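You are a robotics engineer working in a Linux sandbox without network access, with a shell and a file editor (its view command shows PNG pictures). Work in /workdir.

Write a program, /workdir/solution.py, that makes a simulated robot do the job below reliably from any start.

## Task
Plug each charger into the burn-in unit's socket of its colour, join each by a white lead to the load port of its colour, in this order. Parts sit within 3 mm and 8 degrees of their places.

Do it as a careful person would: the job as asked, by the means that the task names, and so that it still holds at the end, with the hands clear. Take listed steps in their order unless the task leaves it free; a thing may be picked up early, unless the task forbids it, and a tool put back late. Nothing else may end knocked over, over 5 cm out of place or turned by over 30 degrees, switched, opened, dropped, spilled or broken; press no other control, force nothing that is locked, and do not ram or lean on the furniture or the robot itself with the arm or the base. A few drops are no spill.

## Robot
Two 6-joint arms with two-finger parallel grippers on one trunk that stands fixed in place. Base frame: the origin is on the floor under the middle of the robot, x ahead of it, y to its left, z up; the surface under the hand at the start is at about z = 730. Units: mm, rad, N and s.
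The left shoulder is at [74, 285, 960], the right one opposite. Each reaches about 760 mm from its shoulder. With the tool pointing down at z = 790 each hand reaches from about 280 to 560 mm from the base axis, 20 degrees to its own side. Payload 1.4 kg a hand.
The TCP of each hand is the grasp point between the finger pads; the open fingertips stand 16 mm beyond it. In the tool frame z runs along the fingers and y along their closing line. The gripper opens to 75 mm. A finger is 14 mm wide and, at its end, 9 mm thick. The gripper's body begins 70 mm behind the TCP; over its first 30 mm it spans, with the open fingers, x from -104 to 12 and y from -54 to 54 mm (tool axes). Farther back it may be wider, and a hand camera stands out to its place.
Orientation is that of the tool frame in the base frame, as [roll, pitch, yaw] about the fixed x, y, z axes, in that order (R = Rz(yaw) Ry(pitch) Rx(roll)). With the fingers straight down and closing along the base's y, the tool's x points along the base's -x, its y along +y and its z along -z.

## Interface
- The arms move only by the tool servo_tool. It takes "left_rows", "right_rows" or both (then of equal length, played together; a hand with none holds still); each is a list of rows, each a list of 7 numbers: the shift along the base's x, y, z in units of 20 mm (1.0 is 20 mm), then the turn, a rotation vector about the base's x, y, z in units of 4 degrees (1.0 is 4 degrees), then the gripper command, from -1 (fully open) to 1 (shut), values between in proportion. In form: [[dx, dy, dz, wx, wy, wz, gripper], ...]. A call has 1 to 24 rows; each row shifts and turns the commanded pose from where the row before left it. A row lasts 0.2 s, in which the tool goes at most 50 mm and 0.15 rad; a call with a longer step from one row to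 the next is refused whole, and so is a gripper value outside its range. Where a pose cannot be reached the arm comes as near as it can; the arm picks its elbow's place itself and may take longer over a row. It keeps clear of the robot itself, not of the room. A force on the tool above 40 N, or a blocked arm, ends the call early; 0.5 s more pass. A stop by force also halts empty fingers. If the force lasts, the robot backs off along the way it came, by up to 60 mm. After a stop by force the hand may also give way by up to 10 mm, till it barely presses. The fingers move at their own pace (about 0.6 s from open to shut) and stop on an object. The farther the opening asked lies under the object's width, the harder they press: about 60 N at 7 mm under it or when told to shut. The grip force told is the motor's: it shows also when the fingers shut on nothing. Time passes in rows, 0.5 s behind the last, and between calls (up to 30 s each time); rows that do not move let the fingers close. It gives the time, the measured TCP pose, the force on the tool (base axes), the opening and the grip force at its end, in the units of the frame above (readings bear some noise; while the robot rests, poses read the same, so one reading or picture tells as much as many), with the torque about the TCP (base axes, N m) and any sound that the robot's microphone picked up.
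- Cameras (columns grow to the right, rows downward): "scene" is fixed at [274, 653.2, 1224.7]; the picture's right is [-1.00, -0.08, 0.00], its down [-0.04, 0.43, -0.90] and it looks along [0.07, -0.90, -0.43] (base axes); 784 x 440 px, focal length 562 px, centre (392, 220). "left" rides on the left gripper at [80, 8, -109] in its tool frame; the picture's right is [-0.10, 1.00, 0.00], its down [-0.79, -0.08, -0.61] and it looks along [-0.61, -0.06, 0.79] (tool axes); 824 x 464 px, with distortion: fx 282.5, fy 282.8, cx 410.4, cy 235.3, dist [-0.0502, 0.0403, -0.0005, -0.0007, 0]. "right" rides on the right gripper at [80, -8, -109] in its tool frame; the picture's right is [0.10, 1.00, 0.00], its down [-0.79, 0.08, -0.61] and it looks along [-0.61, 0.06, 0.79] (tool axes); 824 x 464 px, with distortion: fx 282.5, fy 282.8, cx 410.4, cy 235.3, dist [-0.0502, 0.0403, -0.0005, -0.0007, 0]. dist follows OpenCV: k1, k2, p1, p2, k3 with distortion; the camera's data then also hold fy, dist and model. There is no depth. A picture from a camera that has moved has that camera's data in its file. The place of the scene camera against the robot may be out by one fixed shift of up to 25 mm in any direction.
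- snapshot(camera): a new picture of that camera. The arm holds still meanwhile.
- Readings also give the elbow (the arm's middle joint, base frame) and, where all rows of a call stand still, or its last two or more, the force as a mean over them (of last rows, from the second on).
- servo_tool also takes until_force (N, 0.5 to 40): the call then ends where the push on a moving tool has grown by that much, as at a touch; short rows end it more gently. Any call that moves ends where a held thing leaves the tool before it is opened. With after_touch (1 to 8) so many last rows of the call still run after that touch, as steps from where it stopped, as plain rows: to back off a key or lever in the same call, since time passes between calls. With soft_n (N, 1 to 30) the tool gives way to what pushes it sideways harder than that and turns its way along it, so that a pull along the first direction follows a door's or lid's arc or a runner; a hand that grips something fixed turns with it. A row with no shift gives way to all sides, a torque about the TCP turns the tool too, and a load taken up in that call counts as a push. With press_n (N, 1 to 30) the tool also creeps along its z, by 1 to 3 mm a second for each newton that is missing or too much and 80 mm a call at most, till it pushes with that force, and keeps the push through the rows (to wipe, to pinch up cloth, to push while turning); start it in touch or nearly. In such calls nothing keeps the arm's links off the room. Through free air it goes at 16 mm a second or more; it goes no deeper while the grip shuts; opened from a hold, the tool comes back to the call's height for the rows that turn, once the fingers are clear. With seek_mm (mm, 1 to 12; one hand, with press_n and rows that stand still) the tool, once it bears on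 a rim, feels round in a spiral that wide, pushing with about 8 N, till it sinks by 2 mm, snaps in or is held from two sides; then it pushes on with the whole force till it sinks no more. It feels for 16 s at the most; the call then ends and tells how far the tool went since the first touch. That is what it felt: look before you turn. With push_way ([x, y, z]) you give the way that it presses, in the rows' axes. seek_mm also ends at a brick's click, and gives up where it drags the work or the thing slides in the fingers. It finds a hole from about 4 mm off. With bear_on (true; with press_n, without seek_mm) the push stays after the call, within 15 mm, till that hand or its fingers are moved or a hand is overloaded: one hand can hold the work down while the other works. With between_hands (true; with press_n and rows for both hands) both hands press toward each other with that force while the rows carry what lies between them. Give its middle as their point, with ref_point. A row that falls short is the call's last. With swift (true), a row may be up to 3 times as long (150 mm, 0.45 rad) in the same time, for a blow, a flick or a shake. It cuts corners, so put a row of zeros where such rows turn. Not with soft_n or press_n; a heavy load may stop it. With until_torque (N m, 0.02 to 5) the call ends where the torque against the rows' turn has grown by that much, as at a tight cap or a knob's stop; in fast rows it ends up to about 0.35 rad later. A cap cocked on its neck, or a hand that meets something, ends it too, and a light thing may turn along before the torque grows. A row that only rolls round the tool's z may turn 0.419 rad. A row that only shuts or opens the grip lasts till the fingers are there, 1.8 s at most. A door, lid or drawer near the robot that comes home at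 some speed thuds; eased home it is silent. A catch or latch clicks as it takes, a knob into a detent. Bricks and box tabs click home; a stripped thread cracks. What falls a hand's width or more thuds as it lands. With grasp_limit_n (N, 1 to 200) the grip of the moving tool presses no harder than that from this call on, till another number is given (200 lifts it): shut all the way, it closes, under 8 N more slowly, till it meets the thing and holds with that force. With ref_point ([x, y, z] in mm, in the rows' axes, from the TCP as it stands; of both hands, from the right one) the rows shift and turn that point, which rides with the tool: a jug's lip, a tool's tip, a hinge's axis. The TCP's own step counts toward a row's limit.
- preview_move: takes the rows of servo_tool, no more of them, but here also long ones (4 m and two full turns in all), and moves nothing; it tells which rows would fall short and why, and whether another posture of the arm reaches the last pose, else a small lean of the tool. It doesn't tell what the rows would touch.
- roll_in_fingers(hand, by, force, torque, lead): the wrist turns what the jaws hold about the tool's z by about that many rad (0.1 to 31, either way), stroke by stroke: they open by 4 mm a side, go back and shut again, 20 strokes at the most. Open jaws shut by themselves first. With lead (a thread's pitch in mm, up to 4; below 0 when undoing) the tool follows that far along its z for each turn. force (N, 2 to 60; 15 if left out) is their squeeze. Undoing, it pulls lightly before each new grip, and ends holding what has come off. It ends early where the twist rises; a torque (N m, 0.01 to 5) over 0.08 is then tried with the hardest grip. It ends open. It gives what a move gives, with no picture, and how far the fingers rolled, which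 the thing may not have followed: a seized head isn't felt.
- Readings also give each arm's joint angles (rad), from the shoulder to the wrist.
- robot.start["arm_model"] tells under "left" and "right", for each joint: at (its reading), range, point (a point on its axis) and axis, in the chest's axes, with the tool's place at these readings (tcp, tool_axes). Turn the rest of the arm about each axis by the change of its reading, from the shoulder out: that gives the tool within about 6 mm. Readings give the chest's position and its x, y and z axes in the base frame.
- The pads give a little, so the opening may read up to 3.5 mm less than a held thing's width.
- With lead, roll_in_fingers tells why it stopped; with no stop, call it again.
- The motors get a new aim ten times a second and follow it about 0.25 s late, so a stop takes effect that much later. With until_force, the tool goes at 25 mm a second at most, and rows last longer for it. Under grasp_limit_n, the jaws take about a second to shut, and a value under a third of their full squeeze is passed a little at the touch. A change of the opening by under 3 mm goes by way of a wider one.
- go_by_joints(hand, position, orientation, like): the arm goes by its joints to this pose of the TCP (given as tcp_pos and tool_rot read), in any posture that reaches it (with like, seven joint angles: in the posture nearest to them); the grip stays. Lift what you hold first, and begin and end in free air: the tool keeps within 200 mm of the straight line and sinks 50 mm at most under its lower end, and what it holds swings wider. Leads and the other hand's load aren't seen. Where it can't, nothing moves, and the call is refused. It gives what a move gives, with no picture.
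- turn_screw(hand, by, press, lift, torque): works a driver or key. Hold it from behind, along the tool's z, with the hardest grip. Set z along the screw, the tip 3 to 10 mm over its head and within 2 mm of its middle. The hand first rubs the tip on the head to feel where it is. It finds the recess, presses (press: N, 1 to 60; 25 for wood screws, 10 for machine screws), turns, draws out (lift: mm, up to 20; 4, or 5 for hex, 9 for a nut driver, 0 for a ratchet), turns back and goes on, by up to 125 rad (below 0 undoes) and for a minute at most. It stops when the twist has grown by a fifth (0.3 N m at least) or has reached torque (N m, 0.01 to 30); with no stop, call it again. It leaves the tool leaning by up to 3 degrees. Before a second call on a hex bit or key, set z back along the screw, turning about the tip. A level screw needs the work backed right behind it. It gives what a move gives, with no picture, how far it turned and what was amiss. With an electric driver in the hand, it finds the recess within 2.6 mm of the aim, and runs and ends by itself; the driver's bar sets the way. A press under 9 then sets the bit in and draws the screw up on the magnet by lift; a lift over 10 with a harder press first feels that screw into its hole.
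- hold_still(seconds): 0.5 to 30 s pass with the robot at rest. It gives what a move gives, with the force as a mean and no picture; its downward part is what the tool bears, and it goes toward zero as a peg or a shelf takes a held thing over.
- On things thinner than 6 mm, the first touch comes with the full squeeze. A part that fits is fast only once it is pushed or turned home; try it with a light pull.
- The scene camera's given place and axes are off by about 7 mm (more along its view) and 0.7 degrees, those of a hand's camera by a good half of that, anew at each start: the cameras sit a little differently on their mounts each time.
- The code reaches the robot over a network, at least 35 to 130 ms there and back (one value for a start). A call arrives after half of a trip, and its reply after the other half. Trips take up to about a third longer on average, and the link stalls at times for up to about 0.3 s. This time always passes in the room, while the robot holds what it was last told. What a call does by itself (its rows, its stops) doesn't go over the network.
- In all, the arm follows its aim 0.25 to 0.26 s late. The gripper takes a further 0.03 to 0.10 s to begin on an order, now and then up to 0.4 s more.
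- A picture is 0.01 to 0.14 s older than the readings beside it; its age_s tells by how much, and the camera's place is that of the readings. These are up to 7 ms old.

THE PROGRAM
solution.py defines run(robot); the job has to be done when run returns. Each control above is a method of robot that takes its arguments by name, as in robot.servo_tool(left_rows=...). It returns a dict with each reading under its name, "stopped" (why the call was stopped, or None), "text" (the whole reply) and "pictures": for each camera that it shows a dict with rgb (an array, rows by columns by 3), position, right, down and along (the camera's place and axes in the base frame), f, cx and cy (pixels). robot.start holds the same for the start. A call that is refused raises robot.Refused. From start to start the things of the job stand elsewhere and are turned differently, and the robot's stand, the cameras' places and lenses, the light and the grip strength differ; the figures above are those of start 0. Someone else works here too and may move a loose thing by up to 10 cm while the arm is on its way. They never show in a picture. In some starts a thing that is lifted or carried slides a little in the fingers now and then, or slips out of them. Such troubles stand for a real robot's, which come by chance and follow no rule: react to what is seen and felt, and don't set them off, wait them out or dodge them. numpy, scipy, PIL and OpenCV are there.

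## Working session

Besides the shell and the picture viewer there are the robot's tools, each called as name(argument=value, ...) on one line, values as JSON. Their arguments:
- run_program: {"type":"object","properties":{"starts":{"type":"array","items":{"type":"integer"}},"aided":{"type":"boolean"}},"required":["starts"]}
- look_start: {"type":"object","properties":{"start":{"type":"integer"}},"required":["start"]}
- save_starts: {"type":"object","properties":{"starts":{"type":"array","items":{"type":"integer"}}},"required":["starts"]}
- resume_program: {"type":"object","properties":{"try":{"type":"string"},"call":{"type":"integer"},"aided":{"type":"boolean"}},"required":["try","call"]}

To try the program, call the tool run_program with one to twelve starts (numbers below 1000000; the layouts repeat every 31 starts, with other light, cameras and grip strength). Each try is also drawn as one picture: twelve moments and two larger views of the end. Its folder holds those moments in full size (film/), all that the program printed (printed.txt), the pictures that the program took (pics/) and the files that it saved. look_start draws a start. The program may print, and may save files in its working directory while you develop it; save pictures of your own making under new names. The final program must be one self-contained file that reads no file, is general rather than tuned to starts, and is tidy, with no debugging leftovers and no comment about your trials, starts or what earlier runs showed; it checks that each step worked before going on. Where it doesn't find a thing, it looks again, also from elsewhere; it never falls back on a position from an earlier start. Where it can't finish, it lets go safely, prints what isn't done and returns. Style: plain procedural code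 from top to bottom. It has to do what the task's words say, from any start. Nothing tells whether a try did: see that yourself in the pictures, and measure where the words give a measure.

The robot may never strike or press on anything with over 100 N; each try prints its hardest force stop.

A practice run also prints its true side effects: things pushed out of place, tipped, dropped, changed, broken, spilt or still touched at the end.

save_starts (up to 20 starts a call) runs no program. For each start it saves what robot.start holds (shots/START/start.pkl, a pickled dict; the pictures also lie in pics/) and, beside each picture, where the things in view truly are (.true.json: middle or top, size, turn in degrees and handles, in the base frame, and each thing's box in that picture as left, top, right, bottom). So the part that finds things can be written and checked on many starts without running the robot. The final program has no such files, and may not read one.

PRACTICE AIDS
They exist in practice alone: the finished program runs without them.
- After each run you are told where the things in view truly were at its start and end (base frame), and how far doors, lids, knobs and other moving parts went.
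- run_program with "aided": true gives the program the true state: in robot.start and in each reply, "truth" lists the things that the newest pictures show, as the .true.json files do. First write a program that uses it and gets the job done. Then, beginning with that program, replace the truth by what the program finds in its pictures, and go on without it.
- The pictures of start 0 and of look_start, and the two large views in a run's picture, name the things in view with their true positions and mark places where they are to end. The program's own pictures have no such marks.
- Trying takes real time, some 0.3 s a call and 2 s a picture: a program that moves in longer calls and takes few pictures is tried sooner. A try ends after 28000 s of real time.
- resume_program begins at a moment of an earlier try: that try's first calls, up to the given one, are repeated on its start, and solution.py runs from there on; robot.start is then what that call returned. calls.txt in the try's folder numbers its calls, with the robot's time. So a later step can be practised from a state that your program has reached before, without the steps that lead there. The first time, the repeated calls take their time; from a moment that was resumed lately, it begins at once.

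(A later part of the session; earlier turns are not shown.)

```bash
cd /workdir && wc -l runs/015_*/out.txt && for s in 3; do cut -c1-230 runs/015_start$s/out.txt; done
```

```text
   573 runs/015_start0/out.txt
   517 runs/015_start1/out.txt
   554 runs/015_start2/out.txt
   376 runs/015_start3/out.txt
   467 runs/015_start4/out.txt
   435 runs/015_start6/out.txt
  2922 total
bearings 0.64 0.99 [  84.8    3.8 -108.5  -28.6  -31.4   91.7]
bearings 0.66 1.00 [  79.3   -8.4 -107.6  -30.6  -27.7   81.2]
{'yellow': 208.0, 'blue': 104.0, 'orange': 0.0, 'purple': -104.0, 'pink': -208.0}
10 t=26 SURVEY ['U1.00 9.0', 'U1.00 6.6']
  table #1 or(-68,177,-1)93 pu(-60,47,-28)88 ye(-70,-27,-8)97 pi(-33,-139,0)97 bl(-58,-199,40)99 wi(-149,249,13)89 na(-139,207,13)81 wi(-136,112,1)93 na(-135,70,0)87 wi(-166,-2,-7)89 na(-171,-44,-7)96 wi(-147,-87,3)90 na(-144,-129
SET ASIDE right charger pink [ -33.7 -139.1   -0.7] [ -39. -290.    0.] [-30.3   0.    6.4   0.  140.    0. ] 0
14  pick U0.99 10.9 q0.97 [ -34.5 -138.7   10.5   -0.5] off [-3.5  8.8 56.5  1.9  1.5 -1. ] F [-0.4  0.2  1.8] pi[522, -251, 740] y-1.0 t90
16  pick U0.96 0.6 q0.84 [ -34.8 -138.7   10.3   -0.4] off [ 1.   0.9 25.1  0.5  0.2  0.1] F [0.1 0.1 1.2] pi[522, -251, 740] y-1.0 t90
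17    STOP right stopped in row 16 (right hand): the force on the tool changed by as much as was asked; the commanded pose now lies on the row's line, as far along as the tool got [-4.6  0.2  5.2]
18  pick U0.93 0.5 q0.67 [ -34.5 -138.6   10.1   -0.2] off [0.7 0.5 1.4 0.3 0.1 0.1] F [-4.6  0.2  5.2] pi[522, -251, 740] y-1.0 t90
  gripped 37.1 [-0.7 -0.5 -1.4  0. ]
24    STOP right stopped in row 18 (right hand): the force on the tool changed by as much as was asked; the commanded pose now lies on the row's line, as far along as the tool got [-1.2  0.2  4. ]
31 t=77 SURVEY ['U1.00 12.9', 'U0.98 6.4']
  table #2 or(-68,178,-1)98 pu(-60,47,-28)86 ye(-69,-27,-8)97 bl(-58,-200,38)86 pi(-35,-288,0)98 wi(-149,248,13)89 na(-139,207,13)73 wi(-136,111,0)91 na(-135,70,1)89 wi(-165,-2,-7)92 na(-171,-44,-7)95 wi(-146,-88,3)91 na(-144,-130
PLUG IN charger purple [-60.5  47.9 -28.9] to -104 right overlap 0 attempt 0
34  pick U0.99 8.2 q0.98 [-60.6  48.   10.  -28.9] off [ 4.2 -2.1 67.9 -0.3 -0.8  0.9] F [-0.9 -0.3  1.3] pu[497, -58, 740] y-29.0 t90
36  pick U0.98 0.6 q0.93 [-61.2  48.   10.1 -29. ] off [ 3.5 -0.8 24.3 -0.2 -0.7  0.1] F [-1.4 -1.3  0.6] pu[497, -58, 740] y-29.0 t90
38  pick U0.97 0.4 q0.97 [-61.2  48.3  10.3 -28.7] off [ 3.8  2.3 26.6  0.4 -0.7 -0.7] F [-2.1 -2.3  0.9] pu[497, -58, 740] y-29.0 t90
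39    STOP right stopped in row 17 (right hand): the force on the tool changed by as much as was asked; the commanded pose now lies on the row's line, as far along as the tool got [-1.2 -1.4  0.8]
40  pick U0.94 0.9 q0.83 [-61.4  48.3  10.5 -28.8] off [-1.1 -2.1  2.6 -0.3  0.3 -0.2] F [-1.2 -1.4  0.8] pu[497, -58, 740] y-29.0 t90
  gripped 37.0 [ 1.1  2.1 -2.6  0. ]
44  in hand q0.85 U0.97 7.1 [ 1.1 -1.1  0. ] -> [ 1.1 -0.2 -1.8  0.   0.3  0.1] 37.0 pu[495, -206, 778] y-1.0 t68 [43.  21.7]
46   tip U0.93 6.1 [-7.7  3.  -6.9  0.9  0.5  0.2] F [-2.  -0.7  0.4] pu[533, -213, 750] y1.0 t89 
48   tip U0.91 3.3 [ 3.7 -0.5  0.8  0.6 -0.4  0.1] F [-5.3 -0.2 -1.8] pu[545, -216, 757] y0.0 t89 
50   tip U0.90 1.8 [ 8.7 -0.5  0.9  0.7 -1.   0.1] F [-11.1  -0.6  -2.9] pu[550, -216, 757] y0.0 t90 
52   tip U0.89 1.2 [10.4 -0.5  0.7  0.6 -0.2  0.1] F [-15.6  -0.9   4. ] pu[552, -216, 757] y0.0 t89 
54   tip U0.88 2.4 [12.1 -0.5  0.9  0.6 -0.7  0.1] F [-15.9  -0.1  -2. ] pu[553, -216, 757] y0.0 t89 
56   tip U0.88 1.1 [14.7 -0.5  1.1  0.6 -1.1  0.1] F [-22.3  -2.3  -0.2] pu[556, -216, 757] y0.0 t89 snap
  seated? charger U0.92 7.6 q0.90 [-0.1 -0.   0.2  0.5  0.7  0.5]
65 t=141 SURVEY ['U0.93 7.4', 'U0.98 5.2']
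  table #3 or(-68,177,-1)96 ye(-70,-27,-8)96 bl(-58,-199,40)97 pi(-35,-288,0)98 wi(-149,248,14)90 na(-139,207,14)82 wi(-136,112,1)95 na(-135,69,0)86 wi(-166,-2,-7)95 na(-171,-44,-7)92 wi(-146,-88,3)93 na(-144,-130,2)97 wi(-116,-28
PLUG IN charger blue [ -58.5 -199.7   40.6] to 104 right overlap 0 attempt 0
68  pick U0.37 18.5 q0.78 [ -55.6 -214.8   16.9   40.2] off [ 6.3 17.3 57.2  0.6  0.3  0.4] F [-1.5  0.6  1.1] bl[500, -321, 740] y39.0 t90
70  pick U0.36 13.0 q0.62 [ -56.5 -214.5   15.6   39.8] off [ 0.8 -1.9 26.6  0.5  0.1  0.9] F [-0.1 -0.1  0.1] bl[500, -321, 740] y39.0 t90
71    STOP right stopped in row 14 (right hand): the force on the tool changed by as much as was asked; the commanded pose now lies on the row's line, as far along as the tool got [-2.2 -0.9  4.6]
72  pick U0.63 17.4 q0.18 [ -57.2 -213.7   16.1   39.9] off [10.3  6.  -4.9  2.4 -2.9  2. ] F [-2.2 -0.9  4.6] bl[500, -321, 740] y39.0 t90
74  pick U0.57 3.7 q0.11 [ -62.7 -216.5   14.5   37.2] off [ 7.1 -2.2 22.3  0.1 -0.6  2.8] F [ 0.5  0.2 -1.8] bl[500, -321, 740] y40.0 t90
79 t=171 SURVEY ['U0.93 11.6', 'U0.98 5.6']
  table #4 or(-68,178,-1)96 ye(-70,-27,-8)96 bl(-58,-200,40)98 pi(-35,-288,0)98 wi(-149,249,13)92 na(-139,207,13)83 wi(-136,112,0)91 na(-135,70,0)82 wi(-165,-2,-7)92 na(-171,-44,-7)97 wi(-146,-88,3)91 na(-144,-130,3)95 wi(-116,-28
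PLUG IN charger blue [ -58.8 -200.3   40.8] to 104 right overlap 0 attempt 1
82  pick U0.37 19.4 q0.79 [ -55.1 -213.    16.9   40.7] off [ 7.5 12.4 58.4  0.6  0.   0.4] F [ 0.  -0.9  1.2] bl[500, -321, 740] y40.0 t90
84  pick U0.55 14.8 q0.08 [ -53.5 -212.6   17.4   41.7] off [ 5.6  9.3 15.3  3.2 -2.1  0.8] F [-0.1 -0.1  1.6] bl[500, -321, 740] y40.0 t90
95 t=204 SURVEY ['U0.91 6.5', 'U0.92 2.4', 'U0.90 2.6', 'U1.00 4.8', 'U0.97 8.0']
  table #5 or(-68,178,-1)97 ye(-70,-27,-8)98 bl(-58,-199,40)98 pi(-35,-288,0)96 wi(-149,248,13)91 na(-140,208,13)98 wi(-137,112,0)97 na(-136,69,0)96 wi(-166,-2,-7)97 na(-171,-44,-7)100 wi(-147,-87,3)96 na(-144,-129,3)100 wi(-116,-
PLUG IN charger blue [ -59.  -199.9   40.5] to 104 right overlap 0 attempt 2
SET ASIDE right charger blue [ -59.  -199.9   40.5] [-50. 104.   0.] [-25.5   0.    7.3   0.  160.    0. ] 0
100  pick U0.84 4.7 q0.93 [ -59.3 -200.1    9.9   40.2] off [ 5.3  0.  65.   0.9  0.3  0.8] F [1.1 0.3 0.2] bl[500, -321, 740] y40.0 t90
102  pick U0.77 0.6 q0.91 [ -59.4 -200.4   10.1   40.2] off [ 1.3 -0.4 25.   0.6 -0.2  0.5] F [ 1.2 -0.6  1. ] bl[500, -321, 740] y40.0 t90
103    STOP right stopped in row 17 (right hand): the force on the tool changed by as much as was asked; the commanded pose now lies on the row's line, as far along as the tool got [-2.   0.4  2.1]
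104  pick U0.78 1.3 q0.80 [ -59.7 -200.5    9.9   40. ] off [ 0.6 -0.3  1.3 -0.3 -0.5  0.3] F [-2.   0.4  2.1] bl[500, -321, 740] y40.0 t90
  gripped 37.2 [-0.7  0.3 -1.3  0.6]
110    STOP right stopped in row 17 (right hand): the force on the tool changed by as much as was asked; the commanded pose now lies on the row's line, as far along as the tool got [-0.3 -1.1  1.6]
123 t=273 SURVEY ['U0.92 4.7', 'U0.92 1.9', 'U0.90 2.4', 'U1.00 4.9', 'U0.96 8.6']
  table #6 or(-69,177,-1)96 bl(-48,102,0)96 ye(-71,-26,-7)98 pi(-35,-288,0)98 wi(-149,249,13)99 na(-139,208,13)98 wi(-136,112,0)98 na(-135,70,0)95 wi(-166,-2,-7)92 na(-171,-44,-7)99 wi(-147,-88,2)95 na(-144,-129,2)98 wi(-116,-280,
PLUG IN charger pink [ -35.3 -289.    -0.1] to -208 right overlap 0 attempt 0
126  pick U0.84 11.0 q0.98 [ -36.4 -288.9   10.5    0.3] off [ 7.5  3.  53.6  2.1  0.6 -0.8] F [-0.3  0.8  1.2] pi[521, -401, 740] y0.0 t90
128  pick U0.79 1.0 q0.94 [ -36.9 -288.8   10.5    0.3] off [-0.2  4.6 25.6  0.9 -0.1  0.6] F [-0.1 -1.4  1.1] pi[521, -401, 740] y0.0 t90
130  pick U0.79 0.9 q0.94 [ -37.2 -289.1   10.5    0.2] off [ 0.2  0.8 24.8 -0.1 -0.1  0.3] F [-1.9  0.9  1.6] pi[521, -401, 740] y0.0 t90
131    STOP right stopped in row 13 (right hand): the force on the tool changed by as much as was asked; the commanded pose now lies on the row's line, as far along as the tool got [-3.5  0.7  3.7]
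132  pick U0.73 0.2 q0.74 [ -37.1 -288.9   10.3    0.2] off [ 0.3 -0.5  1.3  0.   0.2  0.1] F [-3.5  0.7  3.7] pi[521, -401, 740] y0.0 t90
  gripped 37.0 [-0.3  0.5 -1.3 -0. ]
136  in hand q0.89 U0.83 7.3 [-0.3  0.  -0. ] -> [-0.5 -0.1 -1.3 -0.  -0.1  0. ] 37.0 pi[498, -325, 783] y1.0 t71 [48.2 19.1]
138   tip U0.72 5.5 [-5.1 -4.4 -3.3  0.5  0.2 -1.2] F [-2.3 -0.3  0.3] pi[536, -324, 754] y-1.0 t90 snap
140   tip U0.72 3.3 [ 2.9  0.1  0.6  0.3 -0.4 -1.3] F [-4.1 -0.7 -4.2] pi[544, -319, 757] y-1.0 t90 
142   tip U0.69 1.3 [ 8.1 -0.2  0.7  0.3 -0.9 -0.9] F [-6.2 -0.2 -4.3] pi[549, -319, 757] y-1.0 t90 
144   tip U0.69 0.7 [10.3 -0.2  0.7  0.4 -0.5 -1. ] F [-13.7   0.    0.6] pi[551, -319, 757] y-1.0 t90 
146   tip U0.67 0.5 [11.6 -0.2  0.4  0.4 -0.4 -1. ] F [-17.7   1.    3.8] pi[552, -319, 757] y-1.0 t89 
148   tip U0.67 2.1 [14.2 -0.2  0.9  0.4 -0.9 -1. ] F [-16.5   0.1  -1.6] pi[555, -319, 757] y-1.0 t90 snap
  seated? charger U0.78 5.1 q0.89 [-1.1  0.3  0.3  0.1  0.4 -1.1]
163 t=352 SURVEY ['U0.84 10.1', 'U0.85 1.5', 'U0.84 2.2', 'U0.93 4.3', 'U0.97 7.1']
  table #7 or(-68,178,-2)99 bl(-47,102,0)97 ye(-70,-27,-7)99 wi(-148,249,13)94 na(-138,208,13)98 wi(-135,112,0)93 na(-134,70,0)100 wi(-166,-2,-7)97 na(-171,-44,-7)98 wi(-146,-88,3)95 na(-144,-129,2)98 wi(-118,-281,17)93 na(-105,-3
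PLUG IN charger blue [-47.1 102.4  -0.7] to 104 right overlap 0 attempt 3
166  pick U0.89 15.2 q0.95 [-47.8 103.   10.   -0.4] off [  8.8 -10.4  56.4  -2.   -1.1   1.3] F [-0.1  0.   1.2] bl[508, -9, 740] y0.0 t90
168  pick U0.83 1.9 q0.81 [-47.9 103.    9.8  -0.6] off [ 2.6 -4.5 25.7 -0.7 -0.4 -0.5] F [-0.6 -0.3  1.8] bl[508, -9, 740] y0.0 t90
170  pick U0.83 1.2 q0.80 [-47.9 103.    9.9  -0.5] off [ 3.  -1.4 26.1  0.  -0.6 -0.6] F [-0.6 -0.9 -0.2] bl[508, -9, 740] y0.0 t90
171    STOP right stopped in row 12 (right hand): the force on the tool changed by as much as was asked; the commanded pose now lies on the row's line, as far along as the tool got [0.8 1.4 2.8]
172  pick U0.75 0.6 q0.70 [-48.4 103.2  10.   -0.3] off [-2.  -1.8  1.4 -0.   0.4 -0.3] F [0.8 1.4 2.8] bl[508, -9, 740] y0.0 t90
  gripped 36.9 [ 2.   1.8 -1.4 -0.4]
176  in hand q0.86 U0.83 4.0 [ 2.   0.  -0.4] -> [ 1.8 -0.1 -1.4 -0.  -0.3  0.1] 36.9 bl[496, -7, 782] y1.0 t70 [47.4 19.2]
178   tip U0.84 4.0 [-7.8  0.1 -3.6  1.3  0.6 -0.9] F [-1.5 -1.2  0.5] bl[533, -7, 754] y0.0 t89 snap
180   tip U0.81 3.9 [-0.5  1.7 -1.7  1.   0.5 -0.4] F [-7.5  1.1  2. ] bl[540, -6, 756] y0.0 t88 
182   tip U0.83 0.5 [ 4.7 -0.4  0.4  1.4 -0.2 -0.8] F [-8.4 -2.3 -1.3] bl[545, -8, 757] y0.0 t89 
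184   tip U0.84 2.1 [ 9.6 -0.4  0.6  1.2 -0.6 -1. ] F [-13.4  -2.9  -3.3] bl[550, -8, 757] y0.0 t89 
186   tip U0.83 1.0 [10.6 -0.4  0.5  0.9 -0.1 -0.8] F [-14.2  -1.9   1.5] bl[551, -8, 758] y0.0 t89 
188   tip U0.83 1.6 [11.3 -0.4  0.5  0.9 -0.2 -0.7] F [-17.2  -1.7   1.4] bl[552, -8, 758] y0.0 t89 
190   tip U0.81 1.9 [14.9 -0.4  0.8  1.2 -1.  -0.9] F [-14.5  -1.3  -5.3] bl[556, -8, 757] y0.0 t89 snap
  seated? charger U0.85 10.0 q0.85 [-0.2  0.   0.2  0.5  0.7 -0.1]
199 t=431 SURVEY ['U0.85 5.3', 'U0.84 7.6']
  table #8 or(-68,177,-2)95 ye(-70,-27,-8)96 wi(-149,249,14)92 na(-139,207,14)71 wi(-136,112,1)100 na(-135,70,0)85 wi(-166,-2,-7)89 na(-171,-44,-8)98 wi(-147,-88,2)87 na(-144,-129,3)98 wi(-117,-281,17)92 na(-104,-321,17)96
SET ASIDE right charger orange [-68.6 177.9  -2. ] [-49.  38.   0.] [-25.5   0.    7.3   0.  160.    0. ] 0
203  pick U0.85 8.3 q0.98 [-68.6 177.7  10.1  -2.2] off [-0.9 -2.6 60.3 -0.7 -0.3  1.5] F [ 1.4  1.5 -0.3] or[488, 66, 740] y-2.0 t90
205  pick U0.91 0.6 q0.99 [-68.9 177.6  10.2  -2.3] off [ 3.  -0.4 27.5  0.2 -0.9 -0.2] F [-2.9 -2.8  0.9] or[488, 66, 740] y-2.0 t90
206    STOP right stopped in row 19 (right hand): the force on the tool changed by as much as was asked; the commanded pose now lies on the row's line, as far along as the tool got [-3.9 -2.2  0.9]
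207  pick U0.91 1.1 q0.94 [-68.8 177.9  10.   -2.1] off [ 3.1 -0.8  3.4 -0.1 -0.1 -0.5] F [-3.9 -2.2  0.9] or[488, 66, 740] y-2.0 t90
209  pick U0.90 1.7 q0.98 [-68.8 177.7  10.1  -2.1] off [ 0.  -3.1 17.  -0.5  0.5 -0.4] F [ 0.  -0.7 -1.1] or[488, 66, 740] y-2.0 t90
211  pick U0.91 1.8 q0.92 [-69.  177.8  10.2  -2.1] off [ 0.4 -0.5  1.5 -0.   0.  -0.3] F [-3.5 -2.8  0.5] or[488, 66, 740] y-2.0 t90
  gripped 37.1 [-0.4  0.5 -1.5  0.2]
217    STOP right stopped in row 20 (right hand): the force on the tool changed by as much as was asked; the commanded pose now lies on the row's line, as far along as the tool got [0.8 0.9 4.3]
224 t=479 SURVEY ['U0.85 3.8', 'U0.73 7.0']
  table #9 or(-46,42,1)95 ye(-70,-27,-8)96 wi(-149,248,14)95 na(-139,207,13)83 wi(-135,112,0)100 na(-135,70,0)91 wi(-166,-2,-7)93 na(-171,-44,-7)98 wi(-147,-87,3)93 na(-144,-129,3)94 wi(-116,-281,17)92 na(-103,-321,16)98
PLUG IN charger yellow [-70.1 -27.7  -8.4] to 208 left overlap 0 attempt 0
228  pick U0.79 1.9 q0.98 [-70.6 -27.4  10.1  -8.6] off [ 1.8 -0.5 62.8  0.4  0.9 -0.3] F [ 0.3 -1.9 -0.1] ye[486, -138, 740] y-9.0 t90
230  pick U0.76 2.6 q0.96 [-71.  -27.4  10.   -8.6] off [ 2.   2.7 27.9  0.  -0.1  0. ] F [ 0.8 -0.3  0.9] ye[486, -138, 740] y-9.0 t90
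231    STOP left stopped in row 13 (left hand): the force on the tool changed by as much as was asked; the commanded pose now lies on the row's line, as far along as the tool got [-1.3  2.1  2.5]
232  pick U0.75 0.5 q0.70 [-71.7 -27.4  10.   -8.7] off [ 1.3  1.2  1.8  0.3 -0.2  0.1] F [-1.3  2.1  2.5] ye[486, -138, 740] y-9.0 t90
  gripped 36.8 [-1.3 -1.2 -1.8  0.2]
236  in hand q0.85 U0.73 8.4 [-1.3 -0.3  0.2] -> [-1.6  0.  -1.6  0.   0.2 -0. ] 36.8 ye[501, 92, 789] y1.0 t70 [54.5 19.5]
238   tip U0.72 2.7 [-8.2 -4.1 -3.4 -0.6  0.5 -1.2] F [-2.5  1.4  0.6] ye[534, 92, 753] y-2.0 t89 
240   tip U0.70 3.8 [ 5.1  0.6  0.7 -0.4 -0.8 -0.6] F [-7.3  2.  -1.1] ye[547, 97, 757] y-1.0 t90 
242   tip U0.73 1.8 [ 9.2  0.6  0.8 -0.3 -0.8 -0.6] F [-14.1   1.5   0.7] ye[551, 97, 757] y-1.0 t90 
244   tip U0.73 0.5 [10.   0.6  0.5 -0.1 -0.1 -0.7] F [-12.5  -0.1   4.4] ye[552, 97, 757] y-1.0 t89 
246   tip U0.73 2.1 [12.2  0.5  0.9 -0.6 -0.9 -0.7] F [-16.1   3.9  -1.7] ye[554, 96, 757] y-1.0 t90 
248   tip U0.73 0.6 [13.7  0.6  1.  -0.6 -0.8 -0.6] F [-14.8  -0.8   2.7] ye[556, 96, 757] y-1.0 t90 snap
  seated? charger U0.77 6.9 q0.91 [-0.2  0.1  0.2  0.1  0.3 -0.9]
258 t=539 SURVEY ['U0.81 6.5', 'U0.76 5.7']
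  table #10 or(-46,42,1)97 wi(-149,249,13)91 na(-139,207,13)87 wi(-136,112,1)94 na(-135,70,0)86 wi(-166,-2,-7)85 na(-171,-44,-7)98 wi(-146,-88,2)89 na(-144,-130,3)95 wi(-117,-281,17)92 na(-103,-321,17)98
PLUG IN charger orange [-46.9  42.    1.1] to 0 right overlap 0 attempt 0
261  pick U0.75 7.4 q0.97 [-47.5  41.4  10.3   0.6] off [-0.1  1.4 62.4  1.1 -0.1  1. ] F [ 0.6 -0.1  0.1] or[509, -71, 740] y1.0 t90
263  pick U0.74 2.1 q0.96 [-47.9  41.4  10.5   0.6] off [ 3.8 -1.4 22.9 -0.3 -0.2  0.1] F [-1.5 -2.3  1.1] or[509, -71, 740] y1.0 t90
265  pick U0.73 1.7 q0.97 [-48.2  41.5  10.3   0.6] off [ 1.8  0.9 22.2 -0.3 -0.2  0.3] F [ 1.5  1.3 -1.6] or[509, -71, 740] y1.0 t90
266    STOP right stopped in row 19 (right hand): the force on the tool changed by as much as was asked; the commanded pose now lies on the row's line, as far along as the tool got [-1.3 -1.4  0. ]
267  pick U0.71 1.3 q0.93 [-48.   41.4  10.2   0.5] off [-1.8 -1.   1.9 -0.2  0.4 -0. ] F [-1.3 -1.4  0. ] or[509, -71, 740] y1.0 t90
< truncated lines 131-230 >
...  0.3  2.5 -0.3 -0.3  0.1] F [-3.2  0.   6.7] wi[391, -113, 735] y-7.0 t90
  gripped 15.5 [ 0.2 -0.2 -2.5  0.3]
457  in hand q0.83 U0.61 5.0 [ 0.2 -1.   0.3] -> [-0.3  0.2 -2.3  0.  -0.  -0. ] 15.5 wi[457, -109, 779] y-1.0 t69 [43.6 20.5]
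459   tip U0.65 4.6 [-6.7  2.  -5.4  0.4  0.6  0.1] F [-1.9 -0.9  1. ] wi[496, -110, 754] y1.0 t88 snap
461   tip U0.64 2.4 [3.  0.4 0.6 0.7 0.4 0.2] F [-7.1 -0.7 -3.5] wi[505, -112, 759] y1.0 t88 
463   tip U0.65 1.1 [6.8 0.3 0.6 0.4 0.5 0.2] F [-11.1  -2.1  -3.3] wi[509, -112, 759] y1.0 t88 
465   tip U0.64 0.5 [9.7 0.2 0.8 0.4 0.4 0. ] F [-11.3  -1.3  -5.5] wi[512, -112, 759] y1.0 t88 snap
  seated? wide U0.66 5.0 q0.91 [ 0.1  0.2 -0.1  0.1  1.9 -0. ]
474 t=950 SURVEY ['U0.64 5.9', 'U0.71 5.9']
  table #18 wi(-148,249,13)90 na(-138,208,13)78 wi(-135,113,0)100 na(-135,71,1)78 na(-158,-66,-69)98
  costs [[2.5, 20.0, 18.3], [20.0, 20.0, 2.4], [20.0, 2.7, 20.0]]
PLUG IN narrow None [-158.5  -66.7  -70. ] to -48 right overlap 0 attempt 0
477  pick U0.60 6.7 q0.90 [-158.1  -67.5    5.1  -69.9] off [ 2.8  7.9 72.1  0.9 -0.6  1.5] F [0.  0.1 1.7] na[407, -166, 735] y-70.0 t90
479  pick U0.63 1.1 q0.90 [-158.3  -67.8    5.5  -70.2] off [ 3.7 -0.4 18.3  0.  -0.9  1.1] F [-1.2 -1.5  1.2] na[407, -166, 735] y-70.0 t90
481  pick U0.58 1.1 q0.80 [-157.7  -67.8    5.5  -69.6] off [-0.5  2.7 13.2  0.8  0.  -0.8] F [-1.4 -0.8 -0.1] na[407, -166, 735] y-70.0 t90
482    STOP right stopped in row 20 (right hand): the force on the tool changed by as much as was asked; the commanded pose now lies on the row's line, as far along as the tool got [0.6 1.9 2. ]
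483  pick U0.62 2.9 q0.73 [-158.5  -68.4    5.5  -69.5] off [-1.1 -1.   2.7 -0.1 -0.7 -0.1] F [0.6 1.9 2. ] na[407, -166, 735] y-70.0 t90
  gripped 11.6 [ 1.1  1.  -2.7  0.7]
  search 0.73 0.90 [-0.2  0.  -1.1  0.  -1.5 -0. ]
487  in hand q0.90 U0.65 10.0 [ 1.1 -1.2  0.7] -> [ 0.9  0.  -2.3  0.  -0.8 -0. ] 11.6 na[495, -159, 763] y-2.0 t68 [26.1 20.5]
489   tip U0.54 5.7 [-1.6  4.6 -1.6  0.8 -0.6  0. ] F [-2.4 -0.3  0.3] na[546, -155, 756] y0.0 t89 snap
491   tip U0.57 3.4 [ 1.7 -0.4  0.4  0.9 -1.1 -0. ] F [-4.3 -0.6 -4.1] na[549, -161, 758] y0.0 t89 
493   tip U0.54 1.7 [ 3.8 -0.4  0.3  1.  -1.4 -0.1] F [-11.5  -0.8  -1.9] na[551, -161, 758] y0.0 t89 
495   tip U0.53 0.3 [ 4.7 -0.2  0.4  1.  -1.3  0. ] F [-12.8  -0.8  -0.1] na[552, -160, 758] y0.0 t88 
497   tip U0.54 1.9 [ 7.9 -0.1  0.5  1.  -2.2 -0.1] F [-13.1  -1.3  -3.9] na[555, -160, 757] y0.0 t89 snap
  seated? narrow U0.60 7.3 q0.70 [ 0.5 -0.2  0.1  0.1 -0.4 -0.4]
506 t=1016 SURVEY ['U0.63 9.0', 'U0.71 5.9']
  table #19 wi(-149,248,14)92 na(-139,207,13)79 wi(-135,112,0)96 na(-136,69,1)87
PLUG IN wide None [-135.6  112.7    0.8] to 104 right overlap 0 attempt 0
509  pick U0.61 10.3 q0.84 [-136.   112.6    5.2    0.6] off [ 3.3 -6.8 60.1 -0.9 -0.6  1.1] F [-1.2 -1.8  0.6] wi[421, 0, 735] y1.0 t90
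511  pick U0.59 1.0 q0.95 [-135.3  112.7    5.4    0.4] off [ 1.1 -0.9 14.7 -0.1  0.1  0.2] F [-0.7 -1.4  1.4] wi[421, 0, 735] y1.0 t90
512    STOP right stopped in row 16 (right hand): the force on the tool changed by as much as was asked; the commanded pose now lies on the row's line, as far along as the tool got [-1.4 -0.4  3.3]
513  pick U0.59 0.6 q0.94 [-134.6  113.     5.3    0.2] off [ 0.   1.8  2.5 -0.1  0.1  0.3] F [-1.4 -0.4  3.3] wi[421, 0, 735] y1.0 t90
  gripped 16.2 [-0.  -1.8 -2.5  0. ]
  search 0.65 1.00 [-1.1  0.  -1.2  0.  -1.9 -0. ]
517  in hand q1.00 U0.55 3.8 [-0. -1.  0.] -> [-1.2  0.  -2.1  0.  -1.9 -0. ] 16.2 wi[456, -7, 779] y0.0 t71 [43.8 18.1]
519   tip U0.59 4.1 [-9.8  1.  -4.2  0.4  0.7  0. ] F [-2.1 -1.6  1.1] wi[493, -7, 755] y0.0 t87 snap
521   tip U0.63 2.5 [1.  3.1 0.7 0.1 1.  0.4] F [-10.7  -3.3   1.4] wi[504, -5, 760] y1.0 t87 
523   tip U0.63 0.4 [ 3.7 -0.4 -0.   0.6  0.6  0.1] F [-6.8 -0.2 -0.6] wi[507, -8, 759] y0.0 t87 
525   tip U0.65 1.6 [ 9.4 -0.   0.7  0.9  0.  -0.2] F [-9.4  0.6 -1.6] wi[512, -8, 759] y0.0 t88 snap
  seated? wide U0.63 5.3 q0.92 [ 0.1  0.2 -0.1  0.1  2.5 -0. ]
534 t=1068 SURVEY ['U0.61 6.7', 'U0.71 6.0']
  table #20 wi(-149,248,14)89 na(-139,208,14)79 na(-115,51,-39)89
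  costs [[3.2, 20.0], [20.0, 2.4]]
PLUG IN narrow None [-115.8   51.5  -39.5] to 55 right overlap 0 attempt 0
537  pick U0.60 6.9 q0.92 [-115.9   51.2    4.7  -39.9] off [ 3.2 -0.5 68.7  0.2 -1.5  2.3] F [-0.3  0.1  1.6] na[443, -51, 735] y-40.0 t90
539  pick U0.59 0.5 q0.98 [-116.    51.7    4.6  -40.3] off [ 3.8  0.  17.7 -0.3 -1.2  0.3] F [-1.4 -2.2  0.6] na[443, -51, 735] y-40.0 t90
541  pick U0.58 0.5 q0.96 [-115.6   51.1    4.6  -39.9] off [-0.1  1.5 15.7  0.3 -0.1 -0.4] F [-0.6 -2.   0.7] na[443, -51, 735] y-40.0 t90
542    STOP right stopped in row 15 (right hand): the force on the tool changed by as much as was asked; the commanded pose now lies on the row's line, as far along as the tool got [-1.7 -0.7  2.1]
543  pick U0.60 0.9 q0.79 [-115.3   50.9    4.4  -40.2] off [-0.6 -1.4  2.3  0.2 -0.3 -0.1] F [-1.7 -0.7  2.1] na[443, -51, 735] y-40.0 t90
  gripped 11.6 [ 0.5  1.4 -2.3  0.3]
547  in hand q0.93 U0.59 4.1 [ 0.5 -0.8  0.3] -> [ 0.2 -0.1 -1.7  0.  -0.2  0. ] 11.6 na[500, -54, 771] y-1.0 t69 [34.8 20.8]
549   tip U0.58 4.6 [-6.4  2.9 -5.4  0.5  0.5 -0. ] F [-2.2 -0.7  1.3] na[542, -53, 752] y0.0 t89 snap
551   tip U0.57 3.4 [ 1.8  1.   0.8  0.7 -0.4 -0.1] F [-8.  -1.2 -1.1] na[550, -55, 758] y0.0 t88 
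553   tip U0.56 1.7 [ 3.7  0.4  0.8  0.6 -0.7 -0. ] F [-12.9  -1.8  -2.2] na[552, -56, 758] y0.0 t88 
555   tip U0.56 1.6 [ 7.1 -0.1  0.9  0.8 -0.8 -0.1] F [-18.6  -4.1  -0.3] na[555, -56, 758] y0.0 t88 snap
  seated? narrow U0.60 7.4 q0.65 [ 0.4  0.3  0.1  0.  -0.2  0.3]
564 t=1124 SURVEY ['U0.61 8.6', 'U0.67 6.2']
  table #21 wi(-148,249,14)90 na(-139,208,13)82
PLUG IN wide None [-148.9  249.8   14.1] to 208 left overlap 0 attempt 0
568  pick U0.63 2.6 q0.94 [-150.2  249.1    5.4   13.8] off [-1.   1.  67.5  0.4  0.1 -0.4] F [ 0.  -0.1  1.1] wi[409, 135, 735] y14.0 t90
570  pick U0.65 0.5 q0.89 [-150.9  249.     5.7   13.9] off [ 0.   0.9 16.8  0.   0.1  0.2] F [0.2 0.7 1. ] wi[409, 135, 735] y14.0 t90
571    STOP left stopped in row 16 (left hand): the force on the tool changed by as much as was asked; the commanded pose now lies on the row's line, as far along as the tool got [-0.8  0.1  7.2]
572  pick U0.67 0.5 q0.85 [-151.3  248.9    5.8   13.9] off [ 1.7 -0.8  2.4  0.1 -0.4  0.3] F [-0.8  0.1  7.2] wi[409, 135, 735] y14.0 t90
  gripped 15.5 [-1.7  0.8 -2.4  0.5]
  search 0.65 1.00 [-1.   0.  -0.8 -0.  -2.1 -0. ]
576  in hand q1.00 U0.54 1.5 [-1.7 -0.9  0.5] -> [-2.7  0.  -1.7 -0.  -1.5 -0. ] 15.5 wi[462, 98, 776] y0.0 t71 [41.6 17.7]
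578   tip U0.57 3.3 [-5.5 -2.8 -1.6 -0.9  0.1 -1. ] F [-2.5  1.8  0.1] wi[498, 95, 756] y-2.0 t88 snap
580   tip U0.55 3.4 [ 2.1  0.2 -0.5 -0.9 -0.5 -0.6] F [-4.6  0.6 -1.5] wi[506, 97, 757] y-2.0 t89 
582   tip U0.56 2.3 [ 7.1 -0.7  0.5 -1.  -1.3 -0.5] F [-11.    1.2  -0.9] wi[511, 96, 758] y-2.0 t89 snap
  seated? wide U0.57 5.6 q0.85 [ 0.2 -0.5 -0.  -0.2  0.6 -0.4]
592 t=1179 SURVEY ['U0.64 5.7', 'U0.69 5.5']
  table #22 na(-79,189,3)85
  costs [[3.1]]
PLUG IN narrow None [-79.9 189.3   3.7] to 159 left overlap 0 attempt 0
596  pick U0.60 0.3 q0.96 [-80.7 189.1   5.    3.9] off [-3.  -3.7 67.6  0.8  0.5 -1.9] F [-0.7  0.2  1.5] na[476, 76, 735] y3.0 t90
598  pick U0.58 0.7 q0.92 [-80.9 189.1   4.7   3.5] off [ 0.9  2.7 13.4  0.1  0.1  0.3] F [-1.   0.3  1.4] na[476, 76, 735] y4.0 t90
599    STOP left stopped in row 19 (left hand): the force on the tool changed by as much as was asked; the commanded pose now lies on the row's line, as far along as the tool got [-0.5 -0.7  3.7]
600  pick U0.60 0.6 q0.72 [-81.2 188.7   4.8   4. ] off [ 4.   1.6  2.9 -0.1 -0.9  0.4] F [-0.5 -0.7  3.7] na[476, 76, 735] y4.0 t90
602  pick U0.58 0.7 q0.94 [-80.9 188.5   4.7   4.5] off [-0.2  0.9 10.8 -0.1  0.2 -0.7] F [ 0.8 -1.4 -1.7] na[477, 76, 735] y4.0 t90
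603    STOP left stopped in row 24 (left hand): the force on the tool changed by as much as was asked; the commanded pose now lies on the row's line, as far along as the tool got [-2.4  0.9  4.1]
604  pick U0.57 1.1 q0.67 [-80.7 188.6   4.8   4.3] off [ 0.1 -0.1  2.  -0.1  0.3 -0.2] F [-2.4  0.9  4.1] na[477, 76, 735] y4.0 t90
  gripped 11.5 [-0.1  0.1 -2.  -0.2]
  search 0.03 0.96 [-1.5  0.   4.1  0.  16.9  0. ]
608  in hand q0.96 U0.54 3.2 [-0.1 -0.5 -0.2] -> [-1.6  0.   3.6  0.  16.7  0. ] 11.5 na[505, 47, 777] y1.0 t71 [47.7 36.4]
611    STOP left stops so far: 1, the hardest at 55 N | stopped in row 4 (left hand): the force on the tool passed its limit at 55 N (the readings are from after the stop); the commanded pose is now the measured one [-0.6  0.3  4.
612    STOP left stops so far: 1, the hardest at 55 N | stopped in row 2 (left hand): the force on the tool changed by as much as was asked; the commanded pose now lies on the row's line, as far along as the tool got [-0.5 -0.4  3
620 t=1238 SURVEY ['U0.62 5.6', 'U0.62 8.0']
  table #23 na(-104,139,-31)98
  costs [[4.2]]
PLUG IN narrow None [-104.3  139.2  -31.8] to 159 left overlap 0 attempt 1
624  pick U0.57 5.9 q0.98 [-105.8  140.1    4.8  -31.5] off [-3.9 -6.  64.6 -0.3  0.3 -0.6] F [-0.3  0.1  1.6] na[453, 35, 735] y-31.0 t90
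626  pick U0.56 1.9 q0.84 [-105.8  140.9    4.   -31.4] off [ 1.   2.3 11.9  0.2  0.2 -0.6] F [-0.7  1.5  1.4] na[453, 35, 735] y-31.0 t90
627    STOP left stops so far: 1, the hardest at 55 N | stopped in row 20 (left hand): the force on the tool changed by as much as was asked; the commanded pose now lies on the row's line, as far along as the tool got [-1.7  1.3  
628  pick U0.54 0.7 q0.71 [-105.2  140.     4.   -31.6] off [ 0.1  1.4  2.   0.4 -0.2 -0.2] F [-1.7  1.3  7.1] na[453, 35, 735] y-31.0 t90
  gripped 11.6 [-0.1 -1.4 -2.   0.2]
  search 0.45 0.83 [-1.4  0.   4.3  0.  16.1  0. ]
632  in hand q0.83 U0.55 5.0 [-0.1 -0.5  0.2] -> [-1.5  0.   3.9  0.  16.3  0. ] 11.6 na[504, 44, 778] y-1.0 t71 [48.7 36.2]
635    STOP left stops so far: 2, the hardest at 55 N | stopped in row 4 (left hand): the force on the tool passed its limit at 48 N (the readings are from after the stop); the commanded pose is now the measured one [-0.5 -0.3  5.
636    STOP left stops so far: 2, the hardest at 55 N | stopped in row 3 (left hand): the force on the tool changed by as much as was asked; the commanded pose now lies on the row's line, as far along as the tool got [-0.3  0.3  0
650 t=1297 SURVEY ['U0.58 5.6', 'U0.62 4.4', 'U0.64 2.4', 'U0.66 3.9', 'U0.64 9.9']
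  table #24 na(-120,122,-33)87
  costs [[4.2]]
PLUG IN narrow None [-120.   122.9  -33.4] to 159 left overlap 0 attempt 2
SET ASIDE right narrow None [-120.   122.9  -33.4] [-116.  158.    0.] [-18.5   0.   12.3   0.  160.    0. ] 0
656  pick U0.42 13.0 q0.77 [-128.6  139.5    3.   -34.9] off [ 16.5 -11.4  70.1  -0.5   1.    2.4] F [-1.6 -2.1  0.2] na[438, 19, 735] y-34.0 t90
658  pick U0.36 9.1 q0.87 [-129.9  138.7    6.   -35.5] off [-2.3  1.9 10.9 -0.1  0.2  0.5] F [-1.4 -2.3  0.5] na[438, 19, 735] y-34.0 t90
659    STOP right stops so far: 2, the hardest at 55 N | stopped in row 8 (right hand): the force on the tool changed by as much as was asked; the commanded pose now lies on the row's line, as far along as the tool got [-1.9 -0.7 
660  pick U0.33 3.6 q0.78 [-129.5  137.4    7.7  -36. ] off [-0.3 -1.   3.6 -0.3 -0.4  0.6] F [-1.9 -0.7  2. ] na[438, 19, 735] y-34.0 t90
  gripped 11.4 [ 0.3  1.1 -3.6  0.3]
666    STOP right stops so far: 2, the hardest at 55 N | stopped in row 19 (right hand): the force on the tool changed by as much as was asked; the commanded pose now lies on the row's line, as far along as the tool go [-1.9 -1.7 
679 t=1359 SURVEY ['U0.57 2.9', 'U0.62 1.6', 'U0.67 3.0', 'U0.68 5.6', 'U0.64 8.3']
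  table #25 na(-112,152,-13)96
  costs [[4.4]]
PLUG IN narrow None [-112.6  152.   -13.9] to 159 left overlap 0 attempt 3
683  pick U0.58 3.7 q0.95 [-112.4  152.3    4.9  -14.2] off [-5.8 -2.9 63.2 -0.1  0.3  0.2] F [-0.6  0.1  1.3] na[444, 44, 735] y-14.0 t90
685  pick U0.57 0.4 q0.90 [-112.4  152.5    4.6  -14.2] off [ 0.4  3.  15.7 -0.1 -0.1  0.9] F [-0.6  0.7  1.2] na[444, 44, 735] y-14.0 t90
686    STOP left stops so far: 2, the hardest at 55 N | stopped in row 12 (left hand): the force on the tool changed by as much as was asked; the commanded pose now lies on the row's line, as far along as the tool got [-2.5  1.6  
687  pick U0.56 1.4 q0.67 [-112.1  152.6    4.5  -14.2] off [ 1.7  2.2  2.3  0.5 -0.   0.1] F [-2.5  1.6  5.6] na[444, 44, 735] y-14.0 t90
  gripped 11.6 [-1.7 -2.2 -2.2  0.1]
691  in hand q0.92 U0.54 3.9 [-1.7 -0.7  0.1] -> [-1.9  0.1 -2.   0.  -0.1 -0. ] 11.6 na[505, 47, 775] y-1.0 t71 [40.1 19.5]
693   tip U0.50 2.5 [-5.3 -5.7 -1.9 -1.3  0.4  0. ] F [-2.   1.   0.2] na[545, 42, 755] y0.0 t90 snap
695   tip U0.50 3.7 [-0.4  1.5  0.4 -1.1 -0.4  0.2] F [-5.7 -0.9  0.4] na[550, 49, 757] y0.0 t90 
697   tip U0.52 1.0 [ 0.2  0.2  0.4 -0.7 -0.2  0.1] F [-9.   2.  -2.8] na[550, 48, 757] y0.0 t90 
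699   tip U0.51 1.7 [ 1.8  0.2  0.4 -1.1 -0.6  0.1] F [-12.4   1.4  -1.7] na[552, 48, 757] y0.0 t90 
701   tip U0.49 1.2 [ 5.2  0.5  0.5 -1.3 -1.2  0.3] F [-11.6   1.3  -4.3] na[555, 48, 757] y0.0 t90 snap
  seated? narrow U0.55 5.7 q0.89 [0.2 0.1 0.  0.  0.1 0. ]
717 t=1440 SURVEY ['U0.58 16.4', 'U0.62 3.5', 'U0.62 1.7', 'U0.61 5.1', 'U0.60 7.6']
  seated? charger U0.58 16.4 q0.41 [-0.8  0.1 -0.2  0.1  0.2 -0.1]
  seated? charger U0.58 16.4 q0.45 [-0.2 -0.1  0.  -0.   0.9  0.1]
  seated? charger U0.58 16.4 q0.30 [ 0.3  0.2 -0.   0.1  0.8 -0.2]
  seated? charger U0.62 3.5 q0.00 [ 0. -0.  0.  0.  0. -0.]
  seated? charger U0.62 1.7 q0.29 [ 0.3 -0.1  0.  -0.   0.6 -0.4]
  seated? charger U0.61 5.1 q0.44 [-0.7  0.3 -0.  -0.   0.7 -0.4]
  seated? charger U0.58 16.4 q0.00 [ 0.  0.  0.  0. -0. -0.]
  seated? charger U0.62 3.5 q0.57 [ 2.4 -0.6  0.2 -0.1  2.5  0.7]
  seated? charger U0.58 16.4 q0.37 [-0.3 -0.1 -0.1  0.1  0.6  0. ]
  seated? charger U0.62 3.5 q0.26 [-0.1  0.4 -0.1  0.   0.1 -0.3]
  seated? charger U0.62 1.7 q0.00 [ 0.  0.  0. -0.  0.  0.]
  seated? charger U0.61 5.1 q0.28 [ 0.3  0.2  0.1  0.   0.6 -0.6]
  seated? charger U0.60 7.6 q0.45 [-0.7  0.2 -0.  -0.   0.8 -0.5]
  seated? wide U0.58 16.4 q0.74 [ 0.4 -0.2  0.1  0.2 -0.3 -0. ]
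  seated? narrow U0.58 16.4 q0.51 [-0.4 -0.3  0.1  0.1  2.   0.7]
  seated? wide U0.58 16.4 q0.80 [ 1.5  0.4 -0.   0.1 -0.3 -0.4]
  seated? narrow U0.58 16.4 q0.79 [-0.5 -0.3  0.1  0.1  0.9  0.5]
  seated? wide U0.58 16.4 q0.75 [ 1.  -0.1  0.1  0.1  0.3 -0. ]
  seated? narrow U0.58 16.4 q0.81 [ 0.2 -0.1  0.   0.   0.5  0.4]
  seated? wide U0.58 16.4 q0.79 [ 0.9 -0.1  0.1 -0.   0.3 -0.1]
  seated? narrow U0.58 16.4 q0.80 [-0.3 -0.3  0.  -0.   0.4  0.2]
  seated? wide U0.58 16.4 q0.00 [ 0.  0.  0.  0. -0. -0.]
  seated? wide U0.62 3.5 q0.53 [-2.5 -1.3 -0.4 -0.1 -1.   1. ]
  seated? narrow U0.58 16.4 q0.00 [ 0.  0.  0. -0.  0.  0.]
  seated? narrow U0.62 3.5 q0.00 [ 0.  0.  0.  0. -0.  0.]
  seated? narrow U0.62 1.7 q0.80 [ 0.1  0.   0.   0.   0.  -0.2]
END 718 1444.2
```

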